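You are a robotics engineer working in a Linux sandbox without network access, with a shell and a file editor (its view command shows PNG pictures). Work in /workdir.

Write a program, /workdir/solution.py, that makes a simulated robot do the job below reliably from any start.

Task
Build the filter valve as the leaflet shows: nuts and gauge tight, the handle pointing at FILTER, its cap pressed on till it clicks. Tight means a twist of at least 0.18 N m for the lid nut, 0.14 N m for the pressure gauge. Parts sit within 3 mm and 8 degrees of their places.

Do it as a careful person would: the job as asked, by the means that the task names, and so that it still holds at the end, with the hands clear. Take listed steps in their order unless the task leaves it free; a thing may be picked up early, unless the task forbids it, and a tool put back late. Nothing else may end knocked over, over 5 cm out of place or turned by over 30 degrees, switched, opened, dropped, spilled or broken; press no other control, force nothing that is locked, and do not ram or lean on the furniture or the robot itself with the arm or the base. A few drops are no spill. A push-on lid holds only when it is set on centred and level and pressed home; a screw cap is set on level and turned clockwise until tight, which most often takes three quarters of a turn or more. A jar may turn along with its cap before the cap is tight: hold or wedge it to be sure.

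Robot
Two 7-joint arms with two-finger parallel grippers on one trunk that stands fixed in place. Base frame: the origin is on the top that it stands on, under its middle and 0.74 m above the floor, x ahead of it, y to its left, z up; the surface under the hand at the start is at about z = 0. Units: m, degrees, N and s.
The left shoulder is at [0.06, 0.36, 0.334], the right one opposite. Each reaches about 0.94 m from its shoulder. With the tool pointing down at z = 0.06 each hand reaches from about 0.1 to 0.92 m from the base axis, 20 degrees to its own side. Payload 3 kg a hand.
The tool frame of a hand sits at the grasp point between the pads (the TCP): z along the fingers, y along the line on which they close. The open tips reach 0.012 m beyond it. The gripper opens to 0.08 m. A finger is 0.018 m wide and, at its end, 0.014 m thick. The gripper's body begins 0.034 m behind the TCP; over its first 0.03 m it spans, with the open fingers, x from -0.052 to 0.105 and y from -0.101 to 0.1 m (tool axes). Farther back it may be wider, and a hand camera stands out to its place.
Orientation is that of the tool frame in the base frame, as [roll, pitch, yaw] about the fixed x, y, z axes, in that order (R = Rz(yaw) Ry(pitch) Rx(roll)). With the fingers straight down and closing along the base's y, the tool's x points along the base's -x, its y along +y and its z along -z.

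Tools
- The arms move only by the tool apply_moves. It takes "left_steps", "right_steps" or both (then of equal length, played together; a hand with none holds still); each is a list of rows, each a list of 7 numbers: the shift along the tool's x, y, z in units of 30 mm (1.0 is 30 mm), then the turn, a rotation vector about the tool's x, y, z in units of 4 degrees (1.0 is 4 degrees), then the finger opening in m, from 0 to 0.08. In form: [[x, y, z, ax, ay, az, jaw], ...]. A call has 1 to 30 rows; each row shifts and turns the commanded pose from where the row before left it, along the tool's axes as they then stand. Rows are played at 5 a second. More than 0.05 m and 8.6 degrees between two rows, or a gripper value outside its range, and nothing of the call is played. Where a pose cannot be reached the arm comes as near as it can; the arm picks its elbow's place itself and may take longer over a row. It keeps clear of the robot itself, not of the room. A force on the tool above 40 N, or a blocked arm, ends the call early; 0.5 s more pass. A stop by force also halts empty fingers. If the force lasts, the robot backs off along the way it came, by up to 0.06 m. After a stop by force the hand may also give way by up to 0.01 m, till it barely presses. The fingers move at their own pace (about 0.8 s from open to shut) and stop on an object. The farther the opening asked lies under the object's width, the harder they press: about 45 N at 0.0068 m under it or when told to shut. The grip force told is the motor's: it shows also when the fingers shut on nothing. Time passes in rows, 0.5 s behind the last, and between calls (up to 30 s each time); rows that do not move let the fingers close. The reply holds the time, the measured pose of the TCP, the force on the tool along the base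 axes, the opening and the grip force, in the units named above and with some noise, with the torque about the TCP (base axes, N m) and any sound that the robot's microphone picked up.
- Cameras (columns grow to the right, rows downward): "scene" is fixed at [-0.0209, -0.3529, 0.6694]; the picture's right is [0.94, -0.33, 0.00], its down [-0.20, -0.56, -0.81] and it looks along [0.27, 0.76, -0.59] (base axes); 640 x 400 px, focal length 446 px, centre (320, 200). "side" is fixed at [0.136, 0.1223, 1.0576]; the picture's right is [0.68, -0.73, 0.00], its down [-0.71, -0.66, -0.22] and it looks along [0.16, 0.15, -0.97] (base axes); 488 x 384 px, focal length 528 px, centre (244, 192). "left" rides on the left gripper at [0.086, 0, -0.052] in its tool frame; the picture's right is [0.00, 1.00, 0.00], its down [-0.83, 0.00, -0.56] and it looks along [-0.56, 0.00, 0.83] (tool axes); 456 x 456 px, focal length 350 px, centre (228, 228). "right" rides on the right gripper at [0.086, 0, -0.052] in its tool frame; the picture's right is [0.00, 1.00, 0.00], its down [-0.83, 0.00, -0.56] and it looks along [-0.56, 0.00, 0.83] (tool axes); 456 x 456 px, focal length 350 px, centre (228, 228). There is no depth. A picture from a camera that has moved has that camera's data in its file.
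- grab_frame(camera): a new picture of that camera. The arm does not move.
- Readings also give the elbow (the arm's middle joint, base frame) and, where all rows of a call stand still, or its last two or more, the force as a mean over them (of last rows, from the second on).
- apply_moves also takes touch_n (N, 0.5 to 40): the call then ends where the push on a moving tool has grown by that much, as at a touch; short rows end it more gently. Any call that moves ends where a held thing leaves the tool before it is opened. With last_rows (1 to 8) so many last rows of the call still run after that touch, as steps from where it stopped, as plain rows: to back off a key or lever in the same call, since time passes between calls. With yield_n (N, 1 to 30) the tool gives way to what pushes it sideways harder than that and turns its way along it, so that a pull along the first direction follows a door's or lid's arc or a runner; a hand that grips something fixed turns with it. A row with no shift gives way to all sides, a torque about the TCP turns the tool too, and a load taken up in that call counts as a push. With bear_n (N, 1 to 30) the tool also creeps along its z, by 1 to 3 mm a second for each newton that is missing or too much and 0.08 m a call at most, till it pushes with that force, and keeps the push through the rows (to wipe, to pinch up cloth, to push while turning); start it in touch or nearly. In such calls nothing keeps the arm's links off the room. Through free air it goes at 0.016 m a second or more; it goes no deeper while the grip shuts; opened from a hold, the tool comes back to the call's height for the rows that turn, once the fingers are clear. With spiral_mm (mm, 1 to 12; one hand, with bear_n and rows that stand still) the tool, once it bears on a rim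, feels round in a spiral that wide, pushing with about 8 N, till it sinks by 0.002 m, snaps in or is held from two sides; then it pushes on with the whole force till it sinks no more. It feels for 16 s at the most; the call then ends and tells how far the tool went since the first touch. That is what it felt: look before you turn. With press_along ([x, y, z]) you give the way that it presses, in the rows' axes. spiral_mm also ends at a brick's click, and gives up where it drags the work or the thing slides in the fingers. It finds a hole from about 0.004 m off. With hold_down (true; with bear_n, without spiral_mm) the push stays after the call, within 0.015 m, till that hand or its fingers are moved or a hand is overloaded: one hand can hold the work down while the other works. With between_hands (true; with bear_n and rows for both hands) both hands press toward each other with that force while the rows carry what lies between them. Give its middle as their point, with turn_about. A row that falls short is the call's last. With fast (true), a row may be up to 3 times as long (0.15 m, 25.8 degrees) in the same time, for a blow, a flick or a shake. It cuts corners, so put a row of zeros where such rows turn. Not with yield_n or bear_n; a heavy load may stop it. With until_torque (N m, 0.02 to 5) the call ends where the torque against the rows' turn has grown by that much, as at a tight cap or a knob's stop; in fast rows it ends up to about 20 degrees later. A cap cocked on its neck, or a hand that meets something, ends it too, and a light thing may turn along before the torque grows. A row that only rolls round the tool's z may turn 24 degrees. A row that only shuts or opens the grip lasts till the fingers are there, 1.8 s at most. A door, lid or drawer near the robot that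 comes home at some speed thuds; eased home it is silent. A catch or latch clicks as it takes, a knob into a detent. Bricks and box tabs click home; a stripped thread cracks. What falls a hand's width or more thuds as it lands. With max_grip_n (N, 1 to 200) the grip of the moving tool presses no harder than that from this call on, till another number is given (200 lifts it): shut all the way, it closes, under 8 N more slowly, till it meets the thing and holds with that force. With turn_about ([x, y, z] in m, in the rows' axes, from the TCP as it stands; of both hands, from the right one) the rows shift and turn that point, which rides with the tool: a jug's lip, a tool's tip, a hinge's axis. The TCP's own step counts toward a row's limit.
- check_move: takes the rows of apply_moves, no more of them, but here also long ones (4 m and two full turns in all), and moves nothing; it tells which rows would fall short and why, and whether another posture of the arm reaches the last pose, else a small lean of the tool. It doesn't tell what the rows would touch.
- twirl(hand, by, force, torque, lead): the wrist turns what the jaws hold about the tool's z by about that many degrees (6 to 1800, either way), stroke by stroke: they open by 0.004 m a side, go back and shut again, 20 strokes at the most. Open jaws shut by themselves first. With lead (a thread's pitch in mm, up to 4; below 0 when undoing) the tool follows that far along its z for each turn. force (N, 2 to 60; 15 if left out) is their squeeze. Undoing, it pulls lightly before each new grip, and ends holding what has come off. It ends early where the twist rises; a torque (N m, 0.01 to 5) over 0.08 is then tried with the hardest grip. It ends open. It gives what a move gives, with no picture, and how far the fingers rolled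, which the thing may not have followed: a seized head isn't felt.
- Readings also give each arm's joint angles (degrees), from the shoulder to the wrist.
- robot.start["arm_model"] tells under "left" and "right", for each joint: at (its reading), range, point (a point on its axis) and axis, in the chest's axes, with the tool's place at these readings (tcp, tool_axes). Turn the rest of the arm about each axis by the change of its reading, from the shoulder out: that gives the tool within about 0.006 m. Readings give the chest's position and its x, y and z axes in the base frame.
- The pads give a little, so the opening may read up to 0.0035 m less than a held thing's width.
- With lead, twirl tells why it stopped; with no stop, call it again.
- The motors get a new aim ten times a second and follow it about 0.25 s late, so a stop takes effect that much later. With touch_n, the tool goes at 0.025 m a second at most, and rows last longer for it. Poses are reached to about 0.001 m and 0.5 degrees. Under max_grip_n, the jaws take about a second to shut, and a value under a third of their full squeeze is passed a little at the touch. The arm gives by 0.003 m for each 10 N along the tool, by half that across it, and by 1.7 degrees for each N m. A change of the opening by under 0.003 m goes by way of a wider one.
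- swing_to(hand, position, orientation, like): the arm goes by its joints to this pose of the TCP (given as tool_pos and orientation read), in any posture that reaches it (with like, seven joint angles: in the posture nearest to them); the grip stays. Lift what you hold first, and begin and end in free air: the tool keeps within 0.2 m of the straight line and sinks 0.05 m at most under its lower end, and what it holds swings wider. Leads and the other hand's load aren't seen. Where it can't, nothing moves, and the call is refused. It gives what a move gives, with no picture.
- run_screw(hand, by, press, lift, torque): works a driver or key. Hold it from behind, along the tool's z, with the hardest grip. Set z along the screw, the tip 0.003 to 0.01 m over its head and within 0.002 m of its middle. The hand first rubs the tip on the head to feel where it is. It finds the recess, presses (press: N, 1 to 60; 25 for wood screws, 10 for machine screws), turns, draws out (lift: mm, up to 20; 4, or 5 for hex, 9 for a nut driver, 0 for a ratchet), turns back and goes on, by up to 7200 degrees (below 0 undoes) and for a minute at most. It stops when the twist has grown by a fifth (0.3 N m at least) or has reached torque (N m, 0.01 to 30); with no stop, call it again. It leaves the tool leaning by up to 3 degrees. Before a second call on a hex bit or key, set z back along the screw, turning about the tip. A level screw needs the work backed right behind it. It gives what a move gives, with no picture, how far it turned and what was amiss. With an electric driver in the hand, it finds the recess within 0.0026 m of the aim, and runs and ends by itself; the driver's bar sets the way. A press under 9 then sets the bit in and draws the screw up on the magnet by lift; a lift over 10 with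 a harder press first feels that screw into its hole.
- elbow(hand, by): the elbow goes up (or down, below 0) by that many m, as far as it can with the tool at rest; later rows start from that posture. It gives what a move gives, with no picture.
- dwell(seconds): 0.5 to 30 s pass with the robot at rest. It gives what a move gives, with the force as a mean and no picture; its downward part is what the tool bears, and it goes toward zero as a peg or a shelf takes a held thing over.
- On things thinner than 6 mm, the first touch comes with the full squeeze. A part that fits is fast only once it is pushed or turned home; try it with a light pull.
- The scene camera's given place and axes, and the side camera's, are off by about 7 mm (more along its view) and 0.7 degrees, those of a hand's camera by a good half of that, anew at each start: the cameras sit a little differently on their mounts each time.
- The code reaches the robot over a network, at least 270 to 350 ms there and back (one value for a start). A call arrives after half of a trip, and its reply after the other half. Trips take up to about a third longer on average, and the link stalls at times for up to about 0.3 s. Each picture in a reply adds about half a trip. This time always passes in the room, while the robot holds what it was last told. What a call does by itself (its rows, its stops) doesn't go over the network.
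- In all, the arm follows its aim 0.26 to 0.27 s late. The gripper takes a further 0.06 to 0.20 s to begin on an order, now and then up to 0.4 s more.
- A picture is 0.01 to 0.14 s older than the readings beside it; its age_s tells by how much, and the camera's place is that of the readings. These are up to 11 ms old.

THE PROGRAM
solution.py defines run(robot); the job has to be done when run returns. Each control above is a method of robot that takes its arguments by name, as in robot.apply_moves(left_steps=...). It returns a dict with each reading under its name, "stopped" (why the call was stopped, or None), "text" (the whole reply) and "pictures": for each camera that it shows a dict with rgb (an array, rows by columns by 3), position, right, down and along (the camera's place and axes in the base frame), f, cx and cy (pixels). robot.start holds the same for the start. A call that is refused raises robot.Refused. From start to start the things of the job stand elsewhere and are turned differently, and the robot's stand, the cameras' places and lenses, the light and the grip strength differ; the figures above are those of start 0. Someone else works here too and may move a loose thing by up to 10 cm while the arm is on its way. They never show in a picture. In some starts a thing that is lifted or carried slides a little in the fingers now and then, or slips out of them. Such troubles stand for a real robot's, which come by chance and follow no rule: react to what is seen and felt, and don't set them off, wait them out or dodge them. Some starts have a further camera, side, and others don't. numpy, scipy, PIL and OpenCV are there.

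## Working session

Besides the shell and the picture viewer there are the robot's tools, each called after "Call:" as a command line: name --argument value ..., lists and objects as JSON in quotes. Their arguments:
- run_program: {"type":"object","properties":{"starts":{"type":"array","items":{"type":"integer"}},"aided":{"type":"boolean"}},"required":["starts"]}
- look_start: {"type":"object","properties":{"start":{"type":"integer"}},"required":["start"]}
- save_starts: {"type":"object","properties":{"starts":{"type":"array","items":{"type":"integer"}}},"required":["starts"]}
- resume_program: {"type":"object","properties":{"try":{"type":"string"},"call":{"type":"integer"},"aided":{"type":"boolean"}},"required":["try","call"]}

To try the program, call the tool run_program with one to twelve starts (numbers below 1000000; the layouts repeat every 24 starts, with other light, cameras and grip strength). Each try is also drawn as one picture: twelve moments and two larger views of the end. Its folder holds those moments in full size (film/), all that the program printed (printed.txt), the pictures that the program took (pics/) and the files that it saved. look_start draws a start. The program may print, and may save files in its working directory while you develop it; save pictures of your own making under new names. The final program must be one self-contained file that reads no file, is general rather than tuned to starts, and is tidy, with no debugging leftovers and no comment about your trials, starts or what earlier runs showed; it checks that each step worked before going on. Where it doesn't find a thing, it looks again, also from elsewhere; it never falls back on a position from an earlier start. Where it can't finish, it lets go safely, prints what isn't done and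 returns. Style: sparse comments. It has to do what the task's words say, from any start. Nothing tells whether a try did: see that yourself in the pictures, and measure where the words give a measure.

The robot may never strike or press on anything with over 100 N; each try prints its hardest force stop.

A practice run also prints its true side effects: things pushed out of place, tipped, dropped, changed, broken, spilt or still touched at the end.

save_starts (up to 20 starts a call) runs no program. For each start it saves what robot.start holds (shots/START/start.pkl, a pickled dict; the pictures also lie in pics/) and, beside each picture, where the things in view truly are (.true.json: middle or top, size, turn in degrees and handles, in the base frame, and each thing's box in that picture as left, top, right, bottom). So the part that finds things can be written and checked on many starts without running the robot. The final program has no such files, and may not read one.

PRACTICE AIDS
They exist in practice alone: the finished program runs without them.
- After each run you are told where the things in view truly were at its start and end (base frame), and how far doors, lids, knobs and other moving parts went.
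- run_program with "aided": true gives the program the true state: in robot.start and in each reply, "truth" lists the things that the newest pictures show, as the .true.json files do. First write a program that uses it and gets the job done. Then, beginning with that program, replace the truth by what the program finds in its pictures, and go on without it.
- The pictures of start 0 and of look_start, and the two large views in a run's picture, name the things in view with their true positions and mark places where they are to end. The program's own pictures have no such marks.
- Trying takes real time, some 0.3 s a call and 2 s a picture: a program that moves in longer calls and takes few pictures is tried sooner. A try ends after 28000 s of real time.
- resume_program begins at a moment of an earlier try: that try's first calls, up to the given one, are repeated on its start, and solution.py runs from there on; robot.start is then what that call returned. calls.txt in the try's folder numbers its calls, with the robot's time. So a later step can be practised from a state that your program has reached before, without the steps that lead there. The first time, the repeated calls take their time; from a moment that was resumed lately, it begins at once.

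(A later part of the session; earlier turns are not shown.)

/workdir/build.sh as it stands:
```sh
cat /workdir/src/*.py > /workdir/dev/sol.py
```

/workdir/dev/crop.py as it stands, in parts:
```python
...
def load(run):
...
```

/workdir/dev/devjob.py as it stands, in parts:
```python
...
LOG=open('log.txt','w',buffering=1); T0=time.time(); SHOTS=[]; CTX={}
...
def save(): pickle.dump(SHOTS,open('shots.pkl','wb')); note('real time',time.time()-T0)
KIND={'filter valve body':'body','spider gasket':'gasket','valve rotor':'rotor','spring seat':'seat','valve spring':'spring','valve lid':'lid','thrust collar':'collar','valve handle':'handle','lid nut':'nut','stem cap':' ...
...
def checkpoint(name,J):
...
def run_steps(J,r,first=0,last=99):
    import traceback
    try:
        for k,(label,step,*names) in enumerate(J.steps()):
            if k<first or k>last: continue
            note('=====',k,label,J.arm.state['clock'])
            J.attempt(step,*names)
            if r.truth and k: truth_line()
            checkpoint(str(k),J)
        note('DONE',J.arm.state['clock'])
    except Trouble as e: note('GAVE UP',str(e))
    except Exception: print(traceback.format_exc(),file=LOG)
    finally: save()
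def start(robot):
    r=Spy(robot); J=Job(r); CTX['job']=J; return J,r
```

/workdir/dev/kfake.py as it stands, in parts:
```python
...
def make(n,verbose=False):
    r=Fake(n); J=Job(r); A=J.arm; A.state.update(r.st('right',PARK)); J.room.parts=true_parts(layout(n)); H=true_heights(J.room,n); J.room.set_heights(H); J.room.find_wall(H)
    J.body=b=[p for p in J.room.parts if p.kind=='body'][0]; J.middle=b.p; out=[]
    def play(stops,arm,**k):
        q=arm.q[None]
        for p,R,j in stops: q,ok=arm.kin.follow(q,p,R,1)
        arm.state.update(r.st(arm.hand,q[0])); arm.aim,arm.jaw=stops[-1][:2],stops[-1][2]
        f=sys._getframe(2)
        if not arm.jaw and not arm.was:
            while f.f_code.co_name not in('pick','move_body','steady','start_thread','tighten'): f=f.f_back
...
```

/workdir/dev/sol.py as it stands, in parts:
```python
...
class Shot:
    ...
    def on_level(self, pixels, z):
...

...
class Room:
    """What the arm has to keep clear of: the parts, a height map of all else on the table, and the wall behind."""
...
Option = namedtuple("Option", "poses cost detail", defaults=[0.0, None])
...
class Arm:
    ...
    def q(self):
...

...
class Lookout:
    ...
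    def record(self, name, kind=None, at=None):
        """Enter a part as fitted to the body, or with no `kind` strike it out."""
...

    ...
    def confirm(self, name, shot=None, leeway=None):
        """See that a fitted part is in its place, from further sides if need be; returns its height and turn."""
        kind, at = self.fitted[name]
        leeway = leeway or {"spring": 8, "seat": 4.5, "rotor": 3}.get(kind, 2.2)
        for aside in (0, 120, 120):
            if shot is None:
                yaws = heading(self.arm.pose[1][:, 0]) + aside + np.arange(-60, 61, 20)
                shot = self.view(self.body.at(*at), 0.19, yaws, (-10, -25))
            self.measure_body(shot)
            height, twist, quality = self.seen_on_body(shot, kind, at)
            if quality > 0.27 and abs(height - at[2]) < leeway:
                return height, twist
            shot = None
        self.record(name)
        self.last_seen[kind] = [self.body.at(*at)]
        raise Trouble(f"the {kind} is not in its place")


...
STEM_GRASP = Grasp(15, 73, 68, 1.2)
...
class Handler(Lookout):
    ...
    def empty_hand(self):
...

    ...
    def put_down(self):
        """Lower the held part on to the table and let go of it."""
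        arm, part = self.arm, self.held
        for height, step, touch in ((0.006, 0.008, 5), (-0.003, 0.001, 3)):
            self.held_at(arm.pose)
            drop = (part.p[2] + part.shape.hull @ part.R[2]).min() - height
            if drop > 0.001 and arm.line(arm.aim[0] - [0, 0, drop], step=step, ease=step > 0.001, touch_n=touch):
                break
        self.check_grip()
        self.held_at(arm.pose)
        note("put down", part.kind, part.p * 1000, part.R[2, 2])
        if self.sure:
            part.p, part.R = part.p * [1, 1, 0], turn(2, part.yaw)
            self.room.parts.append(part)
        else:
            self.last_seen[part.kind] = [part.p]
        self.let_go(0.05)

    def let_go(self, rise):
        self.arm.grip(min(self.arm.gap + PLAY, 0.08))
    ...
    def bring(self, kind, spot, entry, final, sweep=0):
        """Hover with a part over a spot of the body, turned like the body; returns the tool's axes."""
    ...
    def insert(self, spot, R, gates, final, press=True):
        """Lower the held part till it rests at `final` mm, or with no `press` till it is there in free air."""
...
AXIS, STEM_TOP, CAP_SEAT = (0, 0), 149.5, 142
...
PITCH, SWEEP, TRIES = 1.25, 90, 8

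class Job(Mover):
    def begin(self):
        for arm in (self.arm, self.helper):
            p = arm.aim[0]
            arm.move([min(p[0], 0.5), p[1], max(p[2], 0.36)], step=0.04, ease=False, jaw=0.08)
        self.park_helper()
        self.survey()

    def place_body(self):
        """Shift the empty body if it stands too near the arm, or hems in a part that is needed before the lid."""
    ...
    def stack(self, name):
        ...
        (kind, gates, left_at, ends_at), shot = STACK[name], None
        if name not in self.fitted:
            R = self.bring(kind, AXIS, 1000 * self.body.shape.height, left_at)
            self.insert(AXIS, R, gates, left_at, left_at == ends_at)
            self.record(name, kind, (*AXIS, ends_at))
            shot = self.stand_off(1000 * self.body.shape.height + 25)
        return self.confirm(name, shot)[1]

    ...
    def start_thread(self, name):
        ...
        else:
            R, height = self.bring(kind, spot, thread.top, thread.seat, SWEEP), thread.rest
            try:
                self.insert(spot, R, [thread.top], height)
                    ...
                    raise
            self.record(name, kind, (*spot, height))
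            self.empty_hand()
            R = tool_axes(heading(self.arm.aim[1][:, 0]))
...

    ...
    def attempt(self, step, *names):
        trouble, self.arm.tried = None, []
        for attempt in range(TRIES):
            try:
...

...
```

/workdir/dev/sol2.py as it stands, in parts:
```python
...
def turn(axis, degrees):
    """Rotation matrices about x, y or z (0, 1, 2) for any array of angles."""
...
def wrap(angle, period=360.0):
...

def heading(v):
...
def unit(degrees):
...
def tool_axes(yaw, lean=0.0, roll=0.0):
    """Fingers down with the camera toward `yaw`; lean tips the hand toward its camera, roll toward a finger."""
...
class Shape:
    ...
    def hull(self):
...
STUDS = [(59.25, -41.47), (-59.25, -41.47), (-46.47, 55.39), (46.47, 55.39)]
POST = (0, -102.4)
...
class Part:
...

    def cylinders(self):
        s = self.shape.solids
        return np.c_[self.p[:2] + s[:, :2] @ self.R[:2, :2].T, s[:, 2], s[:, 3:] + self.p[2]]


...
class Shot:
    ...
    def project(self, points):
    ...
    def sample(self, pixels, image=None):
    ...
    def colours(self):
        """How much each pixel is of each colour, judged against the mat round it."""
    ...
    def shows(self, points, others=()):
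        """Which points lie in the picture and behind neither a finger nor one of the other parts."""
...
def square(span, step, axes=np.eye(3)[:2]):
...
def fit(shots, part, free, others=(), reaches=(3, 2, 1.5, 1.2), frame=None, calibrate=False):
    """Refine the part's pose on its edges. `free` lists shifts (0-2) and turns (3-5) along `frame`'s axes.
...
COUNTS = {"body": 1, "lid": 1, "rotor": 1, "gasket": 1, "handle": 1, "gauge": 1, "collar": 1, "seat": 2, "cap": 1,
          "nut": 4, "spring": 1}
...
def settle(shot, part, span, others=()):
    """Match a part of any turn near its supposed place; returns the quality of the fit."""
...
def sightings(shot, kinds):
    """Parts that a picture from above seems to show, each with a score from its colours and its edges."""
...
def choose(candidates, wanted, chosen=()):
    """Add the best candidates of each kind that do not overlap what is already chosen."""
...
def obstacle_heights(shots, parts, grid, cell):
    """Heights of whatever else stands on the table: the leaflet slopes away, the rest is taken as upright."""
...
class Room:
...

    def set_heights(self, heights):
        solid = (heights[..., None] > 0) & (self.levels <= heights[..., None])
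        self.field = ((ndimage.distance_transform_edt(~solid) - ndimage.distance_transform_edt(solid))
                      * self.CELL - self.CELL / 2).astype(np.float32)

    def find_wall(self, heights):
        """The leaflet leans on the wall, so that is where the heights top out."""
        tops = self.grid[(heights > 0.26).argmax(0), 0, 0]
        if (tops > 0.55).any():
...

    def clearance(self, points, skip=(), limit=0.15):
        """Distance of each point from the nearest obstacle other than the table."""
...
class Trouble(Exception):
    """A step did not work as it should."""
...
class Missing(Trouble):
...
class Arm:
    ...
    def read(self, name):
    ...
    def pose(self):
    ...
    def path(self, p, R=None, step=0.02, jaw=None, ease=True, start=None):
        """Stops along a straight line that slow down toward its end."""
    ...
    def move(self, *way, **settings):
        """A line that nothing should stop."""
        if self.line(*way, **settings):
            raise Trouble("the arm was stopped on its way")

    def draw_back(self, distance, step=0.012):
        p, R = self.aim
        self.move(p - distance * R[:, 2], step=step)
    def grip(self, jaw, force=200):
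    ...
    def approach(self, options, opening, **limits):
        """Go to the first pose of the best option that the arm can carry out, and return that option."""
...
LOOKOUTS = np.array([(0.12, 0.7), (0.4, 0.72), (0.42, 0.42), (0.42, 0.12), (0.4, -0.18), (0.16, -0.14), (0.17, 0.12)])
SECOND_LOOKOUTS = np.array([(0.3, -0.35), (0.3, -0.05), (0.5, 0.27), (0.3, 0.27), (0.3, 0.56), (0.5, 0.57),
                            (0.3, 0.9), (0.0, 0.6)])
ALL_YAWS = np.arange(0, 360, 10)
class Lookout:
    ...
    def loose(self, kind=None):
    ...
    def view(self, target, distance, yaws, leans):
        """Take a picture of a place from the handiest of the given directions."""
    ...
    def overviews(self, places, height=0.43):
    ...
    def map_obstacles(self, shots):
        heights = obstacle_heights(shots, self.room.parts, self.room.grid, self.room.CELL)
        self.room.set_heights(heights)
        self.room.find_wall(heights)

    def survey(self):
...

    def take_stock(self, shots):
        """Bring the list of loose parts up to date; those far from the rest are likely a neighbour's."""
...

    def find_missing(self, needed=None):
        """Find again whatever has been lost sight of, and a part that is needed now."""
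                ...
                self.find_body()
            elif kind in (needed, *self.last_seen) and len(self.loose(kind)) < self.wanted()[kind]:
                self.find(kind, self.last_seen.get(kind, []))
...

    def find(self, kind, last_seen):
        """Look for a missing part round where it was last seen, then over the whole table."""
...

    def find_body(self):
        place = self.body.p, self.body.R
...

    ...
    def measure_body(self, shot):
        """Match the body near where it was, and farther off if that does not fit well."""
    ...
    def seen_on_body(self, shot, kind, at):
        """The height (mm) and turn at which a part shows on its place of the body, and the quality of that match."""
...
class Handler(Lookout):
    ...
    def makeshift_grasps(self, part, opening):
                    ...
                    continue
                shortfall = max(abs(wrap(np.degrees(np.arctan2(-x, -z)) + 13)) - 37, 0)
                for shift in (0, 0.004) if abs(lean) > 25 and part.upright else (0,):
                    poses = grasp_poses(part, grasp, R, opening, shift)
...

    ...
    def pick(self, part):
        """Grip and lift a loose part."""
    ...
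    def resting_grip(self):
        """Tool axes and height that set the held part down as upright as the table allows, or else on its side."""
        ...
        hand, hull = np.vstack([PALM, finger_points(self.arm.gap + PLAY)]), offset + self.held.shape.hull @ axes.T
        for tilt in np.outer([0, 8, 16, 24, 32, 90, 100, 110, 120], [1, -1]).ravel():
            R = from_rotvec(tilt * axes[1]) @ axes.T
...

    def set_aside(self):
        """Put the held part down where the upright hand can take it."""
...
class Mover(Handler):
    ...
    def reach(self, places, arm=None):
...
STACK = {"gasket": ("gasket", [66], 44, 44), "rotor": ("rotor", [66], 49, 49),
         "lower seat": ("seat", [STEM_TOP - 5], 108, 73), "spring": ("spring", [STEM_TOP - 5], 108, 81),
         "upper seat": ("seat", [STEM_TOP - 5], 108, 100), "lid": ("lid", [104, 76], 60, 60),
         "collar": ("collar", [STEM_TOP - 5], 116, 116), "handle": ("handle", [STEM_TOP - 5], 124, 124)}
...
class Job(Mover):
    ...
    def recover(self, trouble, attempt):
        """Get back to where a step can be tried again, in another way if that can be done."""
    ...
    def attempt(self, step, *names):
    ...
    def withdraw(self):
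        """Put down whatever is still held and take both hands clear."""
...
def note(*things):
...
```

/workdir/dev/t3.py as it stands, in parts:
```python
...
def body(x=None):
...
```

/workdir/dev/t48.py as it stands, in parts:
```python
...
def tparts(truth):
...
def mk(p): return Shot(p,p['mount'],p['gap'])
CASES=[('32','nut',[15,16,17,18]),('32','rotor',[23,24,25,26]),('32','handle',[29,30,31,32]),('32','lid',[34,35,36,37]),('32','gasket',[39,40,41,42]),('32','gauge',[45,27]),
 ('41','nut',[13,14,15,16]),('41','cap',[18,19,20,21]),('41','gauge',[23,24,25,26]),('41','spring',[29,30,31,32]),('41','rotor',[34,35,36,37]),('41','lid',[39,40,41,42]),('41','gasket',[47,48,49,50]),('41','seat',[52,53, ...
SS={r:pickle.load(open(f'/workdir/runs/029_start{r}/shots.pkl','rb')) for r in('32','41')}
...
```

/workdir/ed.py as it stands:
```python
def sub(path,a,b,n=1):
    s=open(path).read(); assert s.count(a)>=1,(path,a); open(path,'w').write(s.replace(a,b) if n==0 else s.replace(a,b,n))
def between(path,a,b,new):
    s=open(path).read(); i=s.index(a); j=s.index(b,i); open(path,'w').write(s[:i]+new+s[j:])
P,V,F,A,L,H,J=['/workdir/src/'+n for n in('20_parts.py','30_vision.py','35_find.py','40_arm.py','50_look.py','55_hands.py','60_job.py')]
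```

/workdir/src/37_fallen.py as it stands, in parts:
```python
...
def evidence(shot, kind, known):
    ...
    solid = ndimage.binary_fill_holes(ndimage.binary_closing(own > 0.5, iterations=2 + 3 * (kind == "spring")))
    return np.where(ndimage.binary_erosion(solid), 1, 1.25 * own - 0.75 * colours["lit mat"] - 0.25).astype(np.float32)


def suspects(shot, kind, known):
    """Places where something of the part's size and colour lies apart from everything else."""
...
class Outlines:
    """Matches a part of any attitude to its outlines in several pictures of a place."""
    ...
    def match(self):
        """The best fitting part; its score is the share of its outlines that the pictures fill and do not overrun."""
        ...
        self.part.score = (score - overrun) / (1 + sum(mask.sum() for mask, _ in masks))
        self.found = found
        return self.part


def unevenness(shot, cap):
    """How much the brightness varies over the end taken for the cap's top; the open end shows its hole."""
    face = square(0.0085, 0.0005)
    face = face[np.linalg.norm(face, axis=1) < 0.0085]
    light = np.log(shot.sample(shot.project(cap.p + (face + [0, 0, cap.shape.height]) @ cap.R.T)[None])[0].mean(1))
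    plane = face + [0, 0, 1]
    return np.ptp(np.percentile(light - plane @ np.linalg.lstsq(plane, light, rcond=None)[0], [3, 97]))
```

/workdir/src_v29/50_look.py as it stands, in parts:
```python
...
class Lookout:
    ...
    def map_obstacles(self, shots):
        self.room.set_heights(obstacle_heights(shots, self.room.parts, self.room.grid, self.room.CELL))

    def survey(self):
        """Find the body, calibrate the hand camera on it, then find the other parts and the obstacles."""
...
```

View /workdir/v.png

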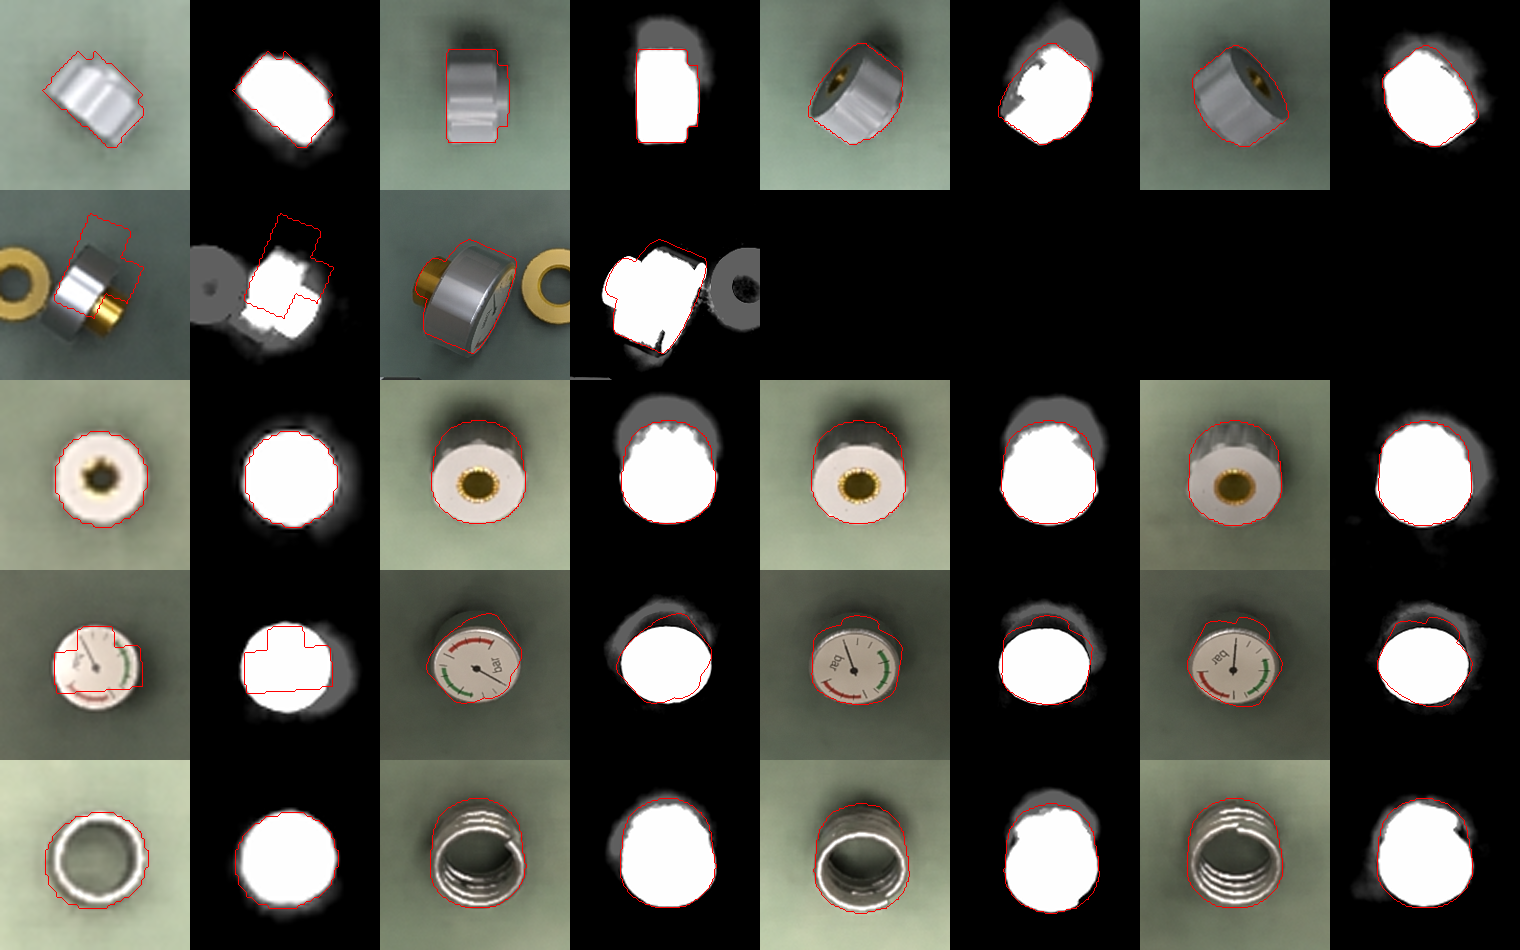

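```bash
cd /workdir; cat > e.py <<'E'
from ed import *
X='/workdir/src/37_fallen.py'
sub(X,'''    return np.where(ndimage.binary_erosion(solid), 1, 1.25 * own - 0.75 * colours["lit mat"] - 0.25).astype(np.float32)
''','''    against = (0.25 + 0.75 * colours["lit mat"]) * (0.4 if kind in ("gauge", "spring") else 1)
    return np.where(ndimage.binary_erosion(solid), 1, own - (1 - own) * against).astype(np.float32)
''')
s=open(X).read(); s=s[:s.index('def unevenness')]+'''def unevenness(shot, cap):
    """How much the red varies over the end taken for the cap's top; the open end shows its hole."""
    face = square(0.0095, 0.0005)
    face = face[np.linalg.norm(face, axis=1) < 0.0095]
    colour = shot.sample(shot.project(cap.p + (face + [0, 0, cap.shape.height]) @ cap.R.T)[None])[0] ** 3
    red, plane = np.log(np.maximum(colour[:, 0] - colour[:, 1], 1e-4)) / 3, face + [0, 0, 1]
    return np.ptp(np.percentile(red - plane @ np.linalg.lstsq(plane, red, rcond=None)[0], [3, 97]))
'''
open(X,'w').write(s)
sub(P,'''    def cylinders(self):
        s = self.shape.solids
''','''    def reverse(self):
        self.p, self.R = self.at(z=1000 * self.shape.height), self.R @ turn(0, 180)

    def cylinders(self):
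        s = self.shape.solids
        if not self.upright:
            return np.array([[*self.at(*1000 * self.shape.centre)[:2], self.shape.size / 2, 0, self.shape.size]])
''')
sub(A,'''    def set_heights(self, heights):
        solid =''','''    def set_heights(self, heights):
        self.heights = heights
        solid =''')
sub(A,'''    def find_wall(self, heights):''','''    def add(self, part):
        """Enter a part that has been found, and may have been taken for an obstacle before."""
        self.parts.append(part)
        under = np.linalg.norm((self.grid - part.p)[..., :2], axis=2) < part.shape.radius + 0.016
        if part.upright and 0 < self.heights[under].max(initial=0) < 0.07:
            self.set_heights(self.heights * ~under)

    def find_wall(self):''')
sub(A,'(heights > 0.26).argmax(0)','(self.heights > 0.26).argmax(0)')
sub(L,'''        heights = obstacle_heights(shots, self.room.parts, self.room.grid, self.room.CELL)
        self.room.set_heights(heights)
        self.room.find_wall(heights)
''','''        self.room.set_heights(obstacle_heights(shots, self.room.parts, self.room.grid, self.room.CELL))
        self.room.find_wall()
''')
sub('dev/kfake.py','J.room.find_wall(H)','J.room.find_wall()')
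sub(A,'''                    raise Trouble("the arm was stopped on its way")
                return True''','''                    raise Trouble("the arm was stopped on its way")
                if len(self.load) and self.gap < 0.003:
                    raise Trouble("a part slipped out of the fingers")
                return True''')
between(L,'    def take_stock(self, shots):','    def find_missing','''    def take_stock(self, shots, kinds=COUNTS):
        """Bring the list of upright loose parts up to date; those far from the rest are likely a neighbour's."""
        wanted, seen = self.wanted(), []
        kept = [self.body] + [part for part in self.loose() if part.kind not in kinds or not part.upright or part.p[2]]
        for shot in shots:
            for part in self.loose():
                if shot.shows(part.p + part.shape.radius * unit(ALL_YAWS[::4]), [self.body]).all():
                    part.score = min(part.score, 0.3)
            seen += sightings(shot, [kind for kind in kinds if wanted[kind]])
        for part in seen:
            part.score /= 1 + (np.linalg.norm(part.p - self.middle) / 0.7) ** 8
        self.room.parts = choose([part for part in self.loose() if part not in kept] + seen, wanted, kept)

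    def lacks(self, kind):
        return len(self.loose(kind)) < self.wanted()[kind]

''')
sub(L,'elif kind in (needed, *self.last_seen) and len(self.loose(kind)) < self.wanted()[kind]:','elif kind in (needed, *self.last_seen) and self.lacks(kind):')
between(L,'    def find(self, kind, last_seen):','    def find_body','''    def known(self):
        """The parts on the table, and one by one those on the body."""
        fitted = [Part(kind, (0, 0)) for kind, _ in self.fitted.values()]
        for part, (_, at) in zip(fitted, self.fitted.values()):
            part.p, part.R = self.body.at(*at), self.body.R
        return self.room.parts + fitted

    def find(self, kind, last_seen):
        """Look for a missing part round where it was last seen, then over the whole table."""
        near = [p[:2] + offset for offset in ((0, 0), (0.06, 0.1), (-0.06, -0.1)) for p in last_seen]
        inspected = []
        for shot in self.overviews(near + [*LOOKOUTS, *SECOND_LOOKOUTS]):
            self.take_stock([shot], [other for other in COUNTS if not self.lacks(other)])
            upright = choose(sightings(shot, [kind]), COUNTS, self.room.parts)[len(self.room.parts):]
            places = [part.p + part.shape.centre * [0, 0, 1] for part in upright] + [
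                place for place in suspects(shot, kind, self.known()) if self.room.clearance(place, self.room.parts) > -0.004]
            for place in sorted(places, key=lambda place: np.linalg.norm(place - (last_seen or [self.middle])[0])):
                if sum(np.linalg.norm(place - other) < 0.025 for other in inspected) < 2:
                    inspected.append(place)
                    self.inspect(kind, place, shot)
                if not self.lacks(kind):
                    return
        raise Missing(f"the {kind} was not found")

    def side_views(self, place, distance, yaws):
        for yaw in yaws:
            with suppress(OutOfReach):
                yield self.view(place, distance, yaw + np.arange(-40, 41, 20), (0, -14, 14, -30))

    def inspect(self, kind, place, overview):
        """Look at a place from three sides; if the part lies there, in whatever attitude, enter it in the room."""
        part, known = Part(kind, place), self.known()
        shots = list(self.side_views(place, 0.155 + 1.3 * part.shape.size, heading(self.arm.pose[1][:, 0]) + np.arange(0, 360, 120)))
        if not shots:
            return
        settle(shots[0], part, 0.4 * part.shape.size + 0.005, self.room.parts)
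        part.score = fit(shots + [overview], part, part.freedom, self.room.parts)
        note("inspected", kind, place, len(shots), "edges", part.score)
        if part.score < 0.52:
            part = Outlines([overview] + shots, kind, place, known).match()
            note("  outlines", part.p + part.R @ part.shape.centre, "axis", part.R[:, 2], part.score)
            if part.score < 0.5:
                return
            if part.upright:
                settle(shots[0], part, 0.004)
                fit(shots, part, part.freedom + [2] * int(part.p[2] > 0.003))
        if kind == "cap":
            if abs(part.R[2, 2]) < 0.8:
                shots = list(self.side_views(part.at(z=6), 0.16, [heading(part.R[:, 2])]))
            note("  cap", [round(float(unevenness(shot, part)), 3) for shot in shots])
            if shots and min(unevenness(shot, part) for shot in shots) > 0.1:
                part.reverse()
        elif kind in ("seat", "collar", "spring") and part.R[2, 2] < 0:
            part.reverse()
        self.room.add(part)

''')
E
python e.py; sh build.sh; cp dev/sol.py dev/sol2.py; cd dev;  OMP_NUM_THREADS=1 python t48.py 0 5 6 8 9 7 | cut -c1-260;  OMP_NUM_THREADS=1 python t49.py | grep "("; cat > t50.py <<'E'
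from t48 import *
import glob
class K(Lookout):
    def __init__(s): pass
order=[(n,STACK[n][0],(0,0,STACK[n][3])) for n in list(STACK)[:6]]
for f in ['029_start47','029_start25']:
    S=pickle.load(open(f'/workdir/runs/{f}/shots.pkl','rb'))
    for k,s in enumerate(S):
        if 'stand_off' in s['tag'] and s.get('truth'):
            T=tparts(s['truth']); b=[p for p in T if p.kind=='body']
            if not b: continue
            J=K(); J.body=b[0]; J.held=None; sh=mk(s); J.measure_body(sh)
            on=[p for p in T if p.t['centre'][2]>.04 and p.kind!='body']; kinds=[p.kind for p in on]
            c=[]
            if 'rotor' not in kinds: c=[order[1]]
            elif 'lid' not in kinds: c=[order[min(len(on),5)]]
            else:
                for st in STUDS:
                    if not any(np.linalg.norm((p.p-J.body.at(*st))[:2])<.01 for p in on): c.append(('nut','nut',(*st,78.8)))
                for kk,at in (('gauge',(*POST,66.3)),('collar',(0,0,116)),('handle',(0,0,124)),('cap',(0,0,142))):
                    if kk not in kinds: c.append((kk,kk,at))
            print(f,k,*['%s %.0f/%.0f q%.2f;'%(n,(r:=J.seen_on_body(sh,kk,at))[0],at[2],r[2]) for n,kk,at in c])
E
OMP_NUM_THREADS=1 python t50.py; grep -h "seen [a-z]* at" ../runs/029_start47/log.txt ../runs/029_start25/log.txt ../runs/026*/log.txt | awk '{printf "%s:%s/%s:%s ", $3,$5,$7,$9}'
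```

```text
0 32 nut suspects [0.001 0.303] 0.2s EDGE 0.24 centre [-0.001 -0.     0.   ] -> [-0. -0.  0.] tilt 90 90 q 0.85 0.7s [(1.0, 90), (0.94, 90), (0.91, 93), (0.89, 90), (0.82, 0), (0.78, 180)] 
5 32 gauge suspects [0.003 0.228] 0.1s EDGE 0.29 centre [-0.     0.011 -0.018] -> [-0.001  0.015  0.   ] tilt 90 90 q 0.77 0.4s [(1.0, 90), (0.99, 180), (0.96, 90), (0.95, 0), (0.94, 180), (0.94, 90)] 
6 41 nut suspects [0.001 0.222] 0.1s EDGE 0.69 centre [-0.001  0.001  0.004] -> [-0.  0.  0.] tilt 0 0 q 0.90 0.8s [(1.0, 0), (0.94, 180), (0.94, 0), (0.93, 90), (0.91, 180), (0.91, 3)] 
8 41 gauge suspects [0.001 0.143] 0.1s EDGE 0.66 centre [-0.001 -0.001  0.012] -> [-0.    -0.001  0.   ] tilt 0 0 q 0.75 1.0s [(1.0, 0), (0.97, 90), (0.94, 180), (0.94, 0), (0.92, 90), (0.9, 0)] 
9 41 spring suspects [0.001 0.246 0.258 0.321] 0.2s EDGE 0.62 centre [-0.001  0.001 -0.   ] -> [ 0. -0. -0.] tilt 0 180 q 0.85 0.7s [(1.0, 0), (0.94, 0), (0.93, 90), (0.91, 0), (0.87, 90)] 
7 41 cap suspects [0.001] 0.2s EDGE 0.10 centre [ 0.    -0.001 -0.002] -> [ 0.001 -0.     0.   ] tilt 90 86 q 0.95 0.6s [(1.0, 90), (0.94, 95), (0.94, 90), (0.94, 85), (0.74, 0), (0.73, 0)] [0.165, 0.204, 0.134, 0.088]
022_start8/ [(0.25, 0.85, 0.028)]
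025_start21 [(0.3, 0.49, 0.184)]
026_start21 [(0.3, 0.89, 0.053)]
026_start28 [(0.21, 0.93, 0.028)]
026_start45 [(0.15, 0.75, 0.056)]
026_start52 [(0.18, 0.78, 0.028)]
029_start32 [(0.16, 0.93, 0.014)]
029_start41 [(0.16, 0.85, 0.051)]
029_start47 [(0.22, 0.88, 0.043), (0.15, 0.84, 0.038)]
029_start47 19 lower seat 70/73 q0.21;
029_start47 24 lower seat 66/73 q0.53;
029_start47 28 spring 72/81 q0.31;
029_start47 33 upper seat 96/100 q0.30;
029_start47 37 lid 51/60 q0.49;
gasket:43.8/44.0:0.67 rotor:49.8/49.0:0.455 seat:72.8/73.0:0.674 spring:78.1/81.0:0.462 seat:99.1/100.0:0.703 lid:60.3/60.0:0.533 nut:75.1/75.0:0.578 nut:75.2/75.0:0.756 nut:75.1/75.0:0.69 nut:74.9/75.0:0.492 nut:73.6/74.0:0.783 nut:73.9/74.0:0.587 nut:74.0/74.0:0.749 nut:74.0/74.0:0.56 gauge:62.6/62.6:0.628 gauge:62.1/61.6:0.576 collar:115.8/116.0:0.792 handle:124.1/124.0:0.485 cap:143.1/142.0:0.66 gasket:44.2/44.0:0.717 rotor:50.1/49.0:0.455 seat:73.1/73.0:0.722 spring:81.4/81.0:0.562 seat:102.0/100.0:0.328 lid:60.1/60.0:0.56 nut:75.6/75.0:0.542 nut:74.9/75.0:0.601 nut:75.1/75.0:0.709 nut:75.1/75.0:0.717 nut:74.0/74.0:0.728 nut:73.7/74.0:0.651 gasket:44.4/44.0:0.572 rotor:49.0/49.0:0.465 seat:73.6/73.0:0.659 spring:76.7/81.0:0.574 seat:103.1/100.0:0.403 lid:60.2/60.0:0.619 gasket:44.3/44.0:0.625 rotor:48.5/49.0:0.49 seat:72.3/73.0:0.748 spring:85.3/81.0:0.358 seat:101.2/100.0:0.712 lid:59.9/60.0:0.577 nut:76.1/75.0:0.502 nut:75.1/75.0:0.739 nut:74.0/75.0:0.641 gasket:44.1/44.0:0.536 rotor:50.7/49.0:0.423 seat:72.4/73.0:0.631 spring:77.1/81.0:0.588 seat:99.1/100.0:0.505 lid:60.0/60.0:0.558 nut:75.2/75.0:0.581 nut:75.0/75.0:0.668 nut:74.7/75.0:0.582 nut:75.2/75.0:0.643 nut:74.1/74.0:0.514 nut:74.0/74.0:0.583 nut:73.8/74.0:0.535 nut:74.0/74.0:0.659 gauge:62.5/62.5:0.619 gauge:61.7/61.5:0.794 collar:116.0/116.0:0.584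 handle:124.2/124.0:0.617 cap:142.2/142.0:0.818 gasket:44.4/44.0:0.626 rotor:49.1/49.0:0.506 seat:72.8/73.0:0.718 spring:80.9/81.0:0.485 seat:99.4/100.0:0.378 lid:59.9/60.0:0.572 nut:75.4/75.0:0.547 nut:74.8/75.0:0.733 nut:75.3/75.0:0.565 nut:74.0/75.0:0.32 Traceback (most recent call last):
  File "/workdir/dev/t50.py", line 12, in <module>
    J=K(); J.body=b[0]; J.held=None; sh=mk(s); J.measure_body(sh)
                                               ~~~~~~~~~~~~~~^^^^
  File "/workdir/dev/sol2.py", line 1321, in measure_body
    raise BodyMoved("the body is not where it was")
sol2.BodyMoved: the body is not where it was
```

```bash
cd /workdir; cat > e.py <<'E'
from ed import *
X='/workdir/src/37_fallen.py'
sub(X,"        self.found = found\n","")
sub(L,'''        for aside in (0, 120, 120):
            if shot is None:
                yaws''','''        for aside in (0, 120, 120):
            least = 0.38 if shot is None else 0.27
            if shot is None:
                yaws''')
sub(L,'if quality > 0.27 and abs','if quality > least and abs')
sub(J,'''        if name not in self.fitted:
            R = self.bring(kind, AXIS, 1000 * self.body.shape.height, left_at)
            self.insert(AXIS, R, gates, left_at, left_at == ends_at)
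            self.record(name, kind, (*AXIS, ends_at))
''','''        if name not in self.fitted:
            self.goal = name, kind, (*AXIS, ends_at)
            R = self.bring(kind, AXIS, 1000 * self.body.shape.height, left_at)
            self.insert(AXIS, R, gates, left_at, left_at == ends_at)
            self.record(*self.goal)
''')
sub(J,'''            R, height = self.bring(kind, spot, thread.top, thread.seat, SWEEP), thread.rest
''','''            self.goal = name, kind, (*spot, thread.rest)
            R, height = self.bring(kind, spot, thread.top, thread.seat, SWEEP), thread.rest
''')
sub(J,'''            self.record(name, kind, (*spot, height))
            self.empty_hand()''','''            self.record(*self.goal)
            self.empty_hand()''')
sub(J,'''                self.room.parts.append(part)
            self.empty_hand()
''','''                self.room.parts.append(part)
            elif self.goal and self.goal[1] == part.kind and np.linalg.norm((p - self.body.at(*self.goal[2]))[:2]) < 0.015:
                # It may have dropped into its place; the step looks whether it has.
                self.record(*self.goal)
            self.empty_hand()
''')
sub(J,"        trouble, self.arm.tried = None, []\n","        trouble, self.arm.tried, self.goal = None, [], None\n")
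sub(J,'''class Job(Mover):
''','''class Job(Mover):
    goal = None

''')
E
python e.py; sh build.sh; sed -n '/def back_out/,/def withdraw/p' src/60_job.py; cat > dev/t51.py <<'E'
import sys; sys.modules['sol2']=__import__('sol')
from t48 import *
import sol
sol.note=lambda *a:print('   ',*a)
class K(Lookout):
    def __init__(s): pass
class Ar: pose=(np.zeros(3),np.eye(3))
for i in map(int,sys.argv[1:]):
    r,kind,idx=CASES[i]; S=SS[r]; shots=[mk(S[k]) for k in idx]
    J0=pickle.load(open(f'/workdir/runs/029_start{r}/ck_0.pkl','rb'))[0]
    T=tparts(S[idx[0]]['truth']); c=shots[1].on_level(shots[1].centre,.01)
    t=min([p for p in T if p.kind==kind],key=lambda p:np.linalg.norm(p.p-c))
    J=K(); J.arm=Ar(); J.held=None; J.fitted={}; J.room=Room(); J.room.set_heights((J0.room.field<0).sum(2)*.008); J.room.find_wall()
    J.room.parts=[p for p in T if p is not t and p.t['tilt'] in(0,180)]
    for p in J.room.parts: p.score=.6
    J.body=Part('body',J0.body.p,J0.body.yaw); J.middle=J.body.p; J.room.parts=[J.body]+[p for p in J.room.parts if p.kind!='body']
    n=len(J.loose(kind)); J.wanted=lambda:{k:len(J.loose(k)) if k!=kind else n+1 for k in COUNTS}|{'body':0}
    J.overviews=lambda places:shots[:1]; J.side_views=lambda p,d,y:shots[1:][-len(y):]
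    t0=time.time(); print(i,kind,t.t['centre'],t.t['tilt'])
    try: J.find(kind,[np.array(t.t['centre'])+[.05,.05,.1]]); p=J.room.parts[-1]; print('  ->',p.kind,p.p,p.R[:,2],len(J.room.parts),'%.1fs'%(time.time()-t0))
    except Missing as e: print(e)
E
cd dev; OMP_NUM_THREADS=1 python t51.py 0 1 2 3 4 5 6 7 8 9 10 12 13; tail -n +8 k1.txt
```

```text
    def back_out(self):
        """After a mishap: draw the hand clear, and notice whether the part is still in it."""
        arm, part = self.arm, self.held
        arm.aim = arm.pose
        arm.play([(*arm.aim, 0.0 if part else min(arm.gap + PLAY, 0.08))] * 3)
        p, R = arm.aim
        if part and arm.gap * 1000 < 0.6 * self.width:
            self.last_seen[part.kind] = [p]
            if part is self.body:
                part.p, part.R = self.held_at(arm.aim).p * [1, 1, 0], turn(2, part.yaw)
                self.room.parts.append(part)
            elif self.goal and self.goal[1] == part.kind and np.linalg.norm((p - self.body.at(*self.goal[2]))[:2]) < 0.015:
                # It may have dropped into its place; the step looks whether it has.
                self.record(*self.goal)
            self.empty_hand()
        elif part and part is self.body:
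            return self.put_down()
        near = self.body and np.linalg.norm((p - self.body.p)[:2]) < 0.13
        clear = (self.body.shape.height if near else 0.05) + 0.025 + (self.hold[0][2] if self.held else 0.012)
        if p[2] < clear:
            arm.line(p - min(clear - p[2], 0.14) * R[:, 2], step=0.005)
        if not self.held:
            arm.grip(0.08)

    def recover(self, trouble, attempt):
        """Get back to where a step can be tried again, in another way if that can be done."""
        self.arm.tried.append(self.arm.target)
        if isinstance(trouble, Misplaced):
            self.room.parts.remove(trouble.part)
            self.last_seen[trouble.part.kind] = [trouble.part.p]
        elif isinstance(trouble, BodyMoved):
            self.last_seen["body"] = []
        self.back_out()
        self.park_helper()
        if self.body is None:
            return
        cramped = isinstance(trouble, OutOfReach) and (attempt or not self.held)
        if self.held and (attempt % 2 or isinstance(trouble, (BodyMoved, OutOfReach))):
            self.set_aside()
        self.find_missing()
        if cramped:
            self.shift_body()

    def attempt(self, step, *names):
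        trouble, self.arm.tried, self.goal = None, [], None
        for attempt in range(TRIES):
            try:
                if trouble:
                    self.recover(trouble, attempt - 1)
                return step(*names)
            except Missing:
                raise
            except Trouble as new:
                note("TROUBLE", step.__name__, *names, str(new))
                trouble = new
        raise trouble

    def withdraw(self):
0 nut [0.285, 0.005, 0.012] 90
    inspected nut [0.284 0.005 0.008] 3 edges 0.289157509803772
      outlines [0.285 0.005 0.012] axis [-0.766  0.643  0.   ] 0.854268638160694
  -> nut [ 0.291 -0.     0.012] [-0.766  0.643  0.   ] 14 1.8s
1 rotor [0.102, 0.901, 0.05] 0
    inspected rotor [0.119 0.901 0.05 ] 3 edges 0.6632156372070312
  -> rotor [0.102 0.901 0.   ] [0. 0. 1.] 12 1.1s
2 handle [0.339, -0.152, 0.009] 0
    inspected handle [ 0.357 -0.133  0.009] 3 edges 0.9795321822166443
  -> handle [ 0.357 -0.133  0.   ] [0. 0. 1.] 12 1.2s
3 lid [0.382, 0.145, 0.034] 136
    inspected lid [0.38  0.149 0.028] 3 edges 0.10556013137102127
      outlines [0.384 0.144 0.036] axis [ 0.36  -0.623 -0.695] 0.8822829656195146
  -> lid [0.375 0.159 0.058] [ 0.36  -0.623 -0.695] 12 2.4s
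4 gasket [0.118, 0.009, 0.009] 0
    inspected gasket [0.118 0.01  0.009] 3 edges 0.9550247192382812
  -> gasket [0.118 0.01  0.   ] [0. 0. 1.] 11 1.2s
5 gauge [0.394, 0.791, 0.021] 90
    inspected gauge [0.394 0.794 0.015] 1 edges 0.14274509251117706
      outlines [0.393 0.806 0.021] axis [-0.993 -0.122  0.   ] 0.7649646122861943
  -> gauge [0.408 0.808 0.021] [-0.993 -0.122  0.   ] 12 1.3s
6 nut [0.387, -0.037, 0.008] 0
    inspected nut [ 0.386 -0.036  0.008] 3 edges 0.7032647132873535
  -> nut [ 0.387 -0.037  0.   ] [0. 0. 1.] 15 0.8s
7 cap [0.24, 0.761, 0.012] 86
    inspected cap [0.239 0.762 0.006] 3 edges 0.15201051533222198
      outlines [0.241 0.761 0.012] axis [ 0.766 -0.643  0.   ] 0.9502120292221414
      cap [0.092]
  -> cap [0.236 0.765 0.012] [ 0.766 -0.643  0.   ] 15 1.4s
8 gauge [0.363, 0.835, 0.015] 0
    inspected gauge [0.362 0.834 0.015] 3 edges 0.6877201199531555
  -> gauge [0.363 0.834 0.   ] [0. 0. 1.] 14 0.8s
9 spring [0.158, -0.019, 0.01] 180
    inspected spring [ 0.157 -0.018  0.01 ] 3 edges 0.6801705360412598
  -> spring [ 0.158 -0.019  0.   ] [0. 0. 1.] 14 1.0s
10 rotor [0.349, 0.152, 0.026] 118
    inspected rotor [0.323 0.132 0.05 ] 3 edges 0.11629573255777359
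      outlines [0.349 0.153 0.028] axis [ 0.696  0.544 -0.469] 0.8873511146127822
  -> rotor [0.314 0.126 0.051] [ 0.696  0.544 -0.469] 14 2.0s
12 gasket [0.516, 0.72, 0.009] 0
    inspected gasket [0.516 0.719 0.009] 3 edges 0.9267440438270569
  -> gasket [0.516 0.719 0.   ] [0. 0. 1.] 11 0.8s
13 seat [0.068, 0.723, 0.004] 0
    inspected seat [0.067 0.723 0.004] 3 edges 0.7805068492889404
  -> seat [0.068 0.723 0.   ] [0. 0. 1.] 11 0.5s
4 [0.33 0.62] gasket-tilt10 gas:8/43°/24; rotor-tilt10 seat-tilt10 sea:11/3°/20; 2:4/43°/26; 4:2/42°/23; MOVE[0.3  0.02] -45 MOVE[0.3  0.04] 165 col:10/16°/20; handle-tilt8 swings 190 56s
21 [0.36 0.68] rotor-tilt10 rot:15/7°/21; spr:4/26°/24; MOVE[0.36 0.1 ] -45 MOVE[0.36 0.1 ] 149 gauge-tilt20 handle-tilt15 swings 176 48s
15 [0.29 0.62] gasket-tilt10 gas:14/9°/15; rotor-tilt0 rot:17/19°/21; spring-tilt50 4:11/9°/13; MOVE[0.3  0.02] -45 MOVE[0.3  0.04] 165 col:4/25°/24; handle-tilt18 cap:10/7°/20; swings 214 60s
9 [0.38 0.27] gas:10/11°/14; seat-tilt50 spr:3/51°/31; nut-tilt50 MOVE[0.44 0.23] -45 MOVE[0.42 0.22] 150 !gauge:no way for the arm to get th !gauge:no way for the arm to get th MOVE[0.39 0.23] 149 gau:9/43°/40; MOVE[0.3  0.04] 135 handle-tilt15 cap-tilt50 swings 203 61s
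```

```bash
cd /workdir; cat > dev/fliptest.py <<'E'
from devjob import *
import traceback
def truth(J,r,kind):
    note('TRUTH',*['%s tilt %s yaw %s;'%(t['centre'],t['tilt'],t['yaw']) for t in r.truth if KIND.get(t['name'])==kind])
def flips(robot,kinds):
    J,r=start(robot); A=J.arm
    try:
        J.attempt(J.begin); checkpoint('0',J)
        for kind in kinds:
            note('=====',0,kind,A.state['clock'])
            try:
                others=sorted(J.loose(kind),key=lambda p:abs(J.reach(p.p)-.45))[1:]
                mine=lambda:[p for p in J.loose(kind) if not p.upright or all(np.linalg.norm(p.p-o.p)>.01 for o in others)][0]
                if kind=='rotor':
                    g0=J.grasps
                    def g(part):
                        o,op=g0(part); return [x for x in o if abs(x.poses[1][1][2,0]-np.sin(np.radians(40)))<.05],op
                    J.grasps=g
                    try: J.pick(mine())
                    finally: del J.grasps
                    spots=J.room.grid[::3,::3].reshape(-1,3); spots=spots[(J.reach(spots)>.3)&(J.reach(spots)<.62)&(spots[:,0]>.16)&(spots[:,1]>-.1)]
                    ks=np.argsort(-J.room.clearance(spots+[0,0,.004]))[:3]
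                    o=A.approach([Option([(spots[k]+[0,0,.2],tool_axes(y,0)),(spots[k]+[0,0,.19],tool_axes(y,32)),(spots[k]+[0,0,.09],tool_axes(y,65))]) for k in ks for y in ALL_YAWS[::2]],.06)
                    A.move(*o.poses[1]); A.move(*o.poses[2]); A.grip(.08); J.empty_hand(); A.move(*o.poses[1]); A.move(*o.poses[0])
                    J.last_seen[kind]=[o.poses[2][0]]; J.find_missing(); truth(J,r,kind)
                else:
                    for k in range(2 if kind in('nut','cap','gauge') else 1):
                        p=mine(); p.reverse(); J.pick(p); J.set_aside(); J.find_missing(); truth(J,r,kind)
                def back():
                    for k in range(5):
                        if J.held: J.set_aside()
                        J.find_missing(); truth(J,r,kind)
                        if mine().upright: return
                        J.pick(mine())
                J.attempt(back); note('RESULT',kind,mine().p,mine().R[:,2]); checkpoint(kind,J)
            except Trouble as e:
                note('TROUBLE-TEST',kind,str(e))
                with suppress(Trouble): J.recover(e,1)
            except Exception: print(traceback.format_exc(),file=LOG)
    except Exception: print(traceback.format_exc(),file=LOG)
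    finally: save()
E
cat > solution.py <<'E'
import sys,os; sys.path.insert(0,'/workdir/dev')
from fliptest import *
def run(robot):
    n=int(os.getcwd().split('start')[-1])
    if n==41: return flips(robot,['nut','cap','rotor'])
    if n==25: return flips(robot,['gauge','spring','seat','collar'])
    run_steps(*start(robot))
E
python - <<'E'
from ed import *
sub('dev/devjob.py',"    finally: save()\ndef start","    finally:\n        try: J.withdraw()\n        finally: save()\ndef start")
E
cd dev; cat > t52.py <<'E'
from kfake import *
r,J,out,stat=make(17); A=J.arm
for kind in ['nut','cap','gauge','spring','seat','collar','rotor']:
  for tilt in ((180,90) if kind!='rotor' else (118,)):
    res=[]
    for yaw in (0,90,180,270):
        r,J,out,stat=make(17); A=J.arm
        p=J.loose(kind)[0]; p.R=turn(2,yaw)@turn(1,tilt); p.p=np.array([.3,.0,0]); p.p[2]-=(p.shape.hull@p.R[2]).min()
        J.room.parts=[q for q in J.room.parts if q is p or np.linalg.norm(q.p-p.p)>.2]
        try:
            J.pick(p); R,h=J.resting_grip(); low=((J.hold[0]+p.shape.hull@J.hold[1].T)@R[2]).min()+h
            J.set_aside(); res.append('%s put %d lean %d drop %.0f'%(out[0].split('-')[1],np.degrees(np.arccos((R@J.hold[1])[2,2].clip(-1,1))),np.degrees(np.arccos(-R[2,2])),low*1000))
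        except Trouble as e: res.append(str(e))
    print(kind,tilt,res,flush=True)
E
OMP_NUM_THREADS=1 python t52.py; tail -1 k1.txt
```

```text
nut 180 ['tilt26 put 109 lean 43 drop 0', 'tilt26 put 110 lean 43 drop 0', 'tilt26 put 109 lean 43 drop 0', 'tilt26 put 110 lean 43 drop 0']
nut 90 ['tilt26 put 15 lean 47 drop 1', 'tilt26 put 16 lean 48 drop 1', 'tilt26 put 15 lean 48 drop 1', 'tilt26 put 16 lean 47 drop 1']
cap 180 ['tilt26 put 110 lean 43 drop 0', 'tilt26 put 109 lean 43 drop 0', 'tilt26 put 110 lean 43 drop 0', 'tilt26 put 109 lean 43 drop 0']
cap 90 ['tilt26 put 15 lean 47 drop 1', 'tilt26 put 15 lean 48 drop 1', 'tilt26 put 15 lean 48 drop 1', 'tilt26 put 15 lean 47 drop 1']
gauge 180 ['tilt26 put 109 lean 43 drop 0', 'tilt26 put 109 lean 43 drop 0', 'tilt26 put 109 lean 43 drop 0', 'tilt26 put 110 lean 43 drop 0']
gauge 90 ['tilt26 put 15 lean 47 drop 0', 'tilt26 put 16 lean 48 drop 0', 'tilt26 put 15 lean 48 drop 0', 'tilt26 put 15 lean 47 drop 0']
spring 180 ['tilt26 put 109 lean 43 drop 0', 'tilt26 put 109 lean 43 drop 0', 'tilt26 put 109 lean 43 drop 0', 'tilt26 put 109 lean 43 drop 0']
spring 90 ['tilt26 put 15 lean 47 drop 0', 'tilt26 put 16 lean 48 drop 0', 'tilt26 put 15 lean 48 drop 0', 'tilt26 put 15 lean 47 drop 0']
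seat 180 ['tilt26 put 109 lean 43 drop 0', 'tilt26 put 109 lean 43 drop 0', 'tilt26 put 109 lean 43 drop 0', 'tilt26 put 109 lean 43 drop 0']
seat 90 ['tilt26 put 15 lean 47 drop 1', 'tilt26 put 15 lean 48 drop 1', 'tilt26 put 15 lean 48 drop 1', 'tilt26 put 16 lean 47 drop 1']
collar 180 ['tilt26 put 109 lean 43 drop 0', 'tilt26 put 109 lean 43 drop 0', 'tilt26 put 109 lean 43 drop 0', 'tilt26 put 109 lean 43 drop 0']
collar 90 ['tilt26 put 15 lean 47 drop 0', 'tilt26 put 15 lean 48 drop 0', 'tilt26 put 15 lean 48 drop 0', 'tilt26 put 15 lean 47 drop 0']
rotor 118 ['tilt26 put 90 lean 1 drop 0', 'tilt26 put 90 lean 2 drop 0', 'tilt26 put 90 lean 2 drop 0', 'tilt26 put 90 lean 1 drop 0']
3 [0.33 0.62] gasket-tilt10 gas:14/6°/14; rotor-tilt10 rot:17/12°/21; spring-tilt20 spr:10/1°/19; nut-tilt10 2:4/39°/25; MOVE[0.3  0.02] -45 MOVE[0.3  0.04] 165 gauge-tilt26 collar-tilt50 col:12/5°/20; cap:11/6°/19; swings 224 57s
```

```bash
cd /workdir; cat > e.py <<'E'
from ed import *
sub(H,'''                shortfall = max(abs(wrap(np.degrees(np.arctan2(-x, -z)) + 13)) - 37, 0)
''','''                standing_lean = np.degrees(np.arctan2(-x, -z))
                shortfall = max(standing_lean - (50 if grasp is STEM_GRASP else 24), -50 - standing_lean, 0)
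''')
sub(H,'np.outer([0, 8, 16, 24, 32, 90, 100, 110, 120], [1, -1])','np.outer(np.r_[0:37:3, 90:121:3], [1, -1])')
E
python e.py; sh build.sh; cd dev; sed -i "s/for kind in \['nut','cap','gauge','spring','seat','collar','rotor'\]/for kind in ['nut','cap','gauge','rotor']/" t52.py; OMP_NUM_THREADS=1 python t52.py
```

```text
nut 180 ['tilt26 put 104 lean 48 drop 0', 'tilt26 put 104 lean 48 drop 0', 'tilt26 put 104 lean 48 drop 0', 'tilt26 put 105 lean 48 drop 0']
nut 90 ['tilt26 put 14 lean 48 drop 1', 'tilt26 put 15 lean 49 drop 1', 'tilt26 put 15 lean 49 drop 1', 'tilt26 put 15 lean 48 drop 1']
cap 180 ['tilt26 put 105 lean 48 drop 0', 'tilt26 put 104 lean 48 drop 0', 'tilt26 put 105 lean 48 drop 0', 'tilt26 put 104 lean 48 drop 0']
cap 90 ['tilt26 put 14 lean 48 drop 2', 'tilt26 put 15 lean 49 drop 2', 'tilt26 put 14 lean 49 drop 2', 'tilt26 put 14 lean 48 drop 2']
gauge 180 ['tilt26 put 104 lean 48 drop 0', 'tilt26 put 104 lean 48 drop 0', 'tilt26 put 104 lean 48 drop 0', 'tilt26 put 105 lean 48 drop 0']
gauge 90 ['tilt26 put 14 lean 48 drop 0', 'tilt26 put 15 lean 49 drop 0', 'tilt26 put 14 lean 49 drop 0', 'tilt26 put 14 lean 48 drop 0']
rotor 118 ['tilt26 put 90 lean 1 drop 0', 'tilt50 put 17 lean 50 drop 0', 'tilt26 put 90 lean 2 drop 0', 'tilt50 put 18 lean 49 drop 0']
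```

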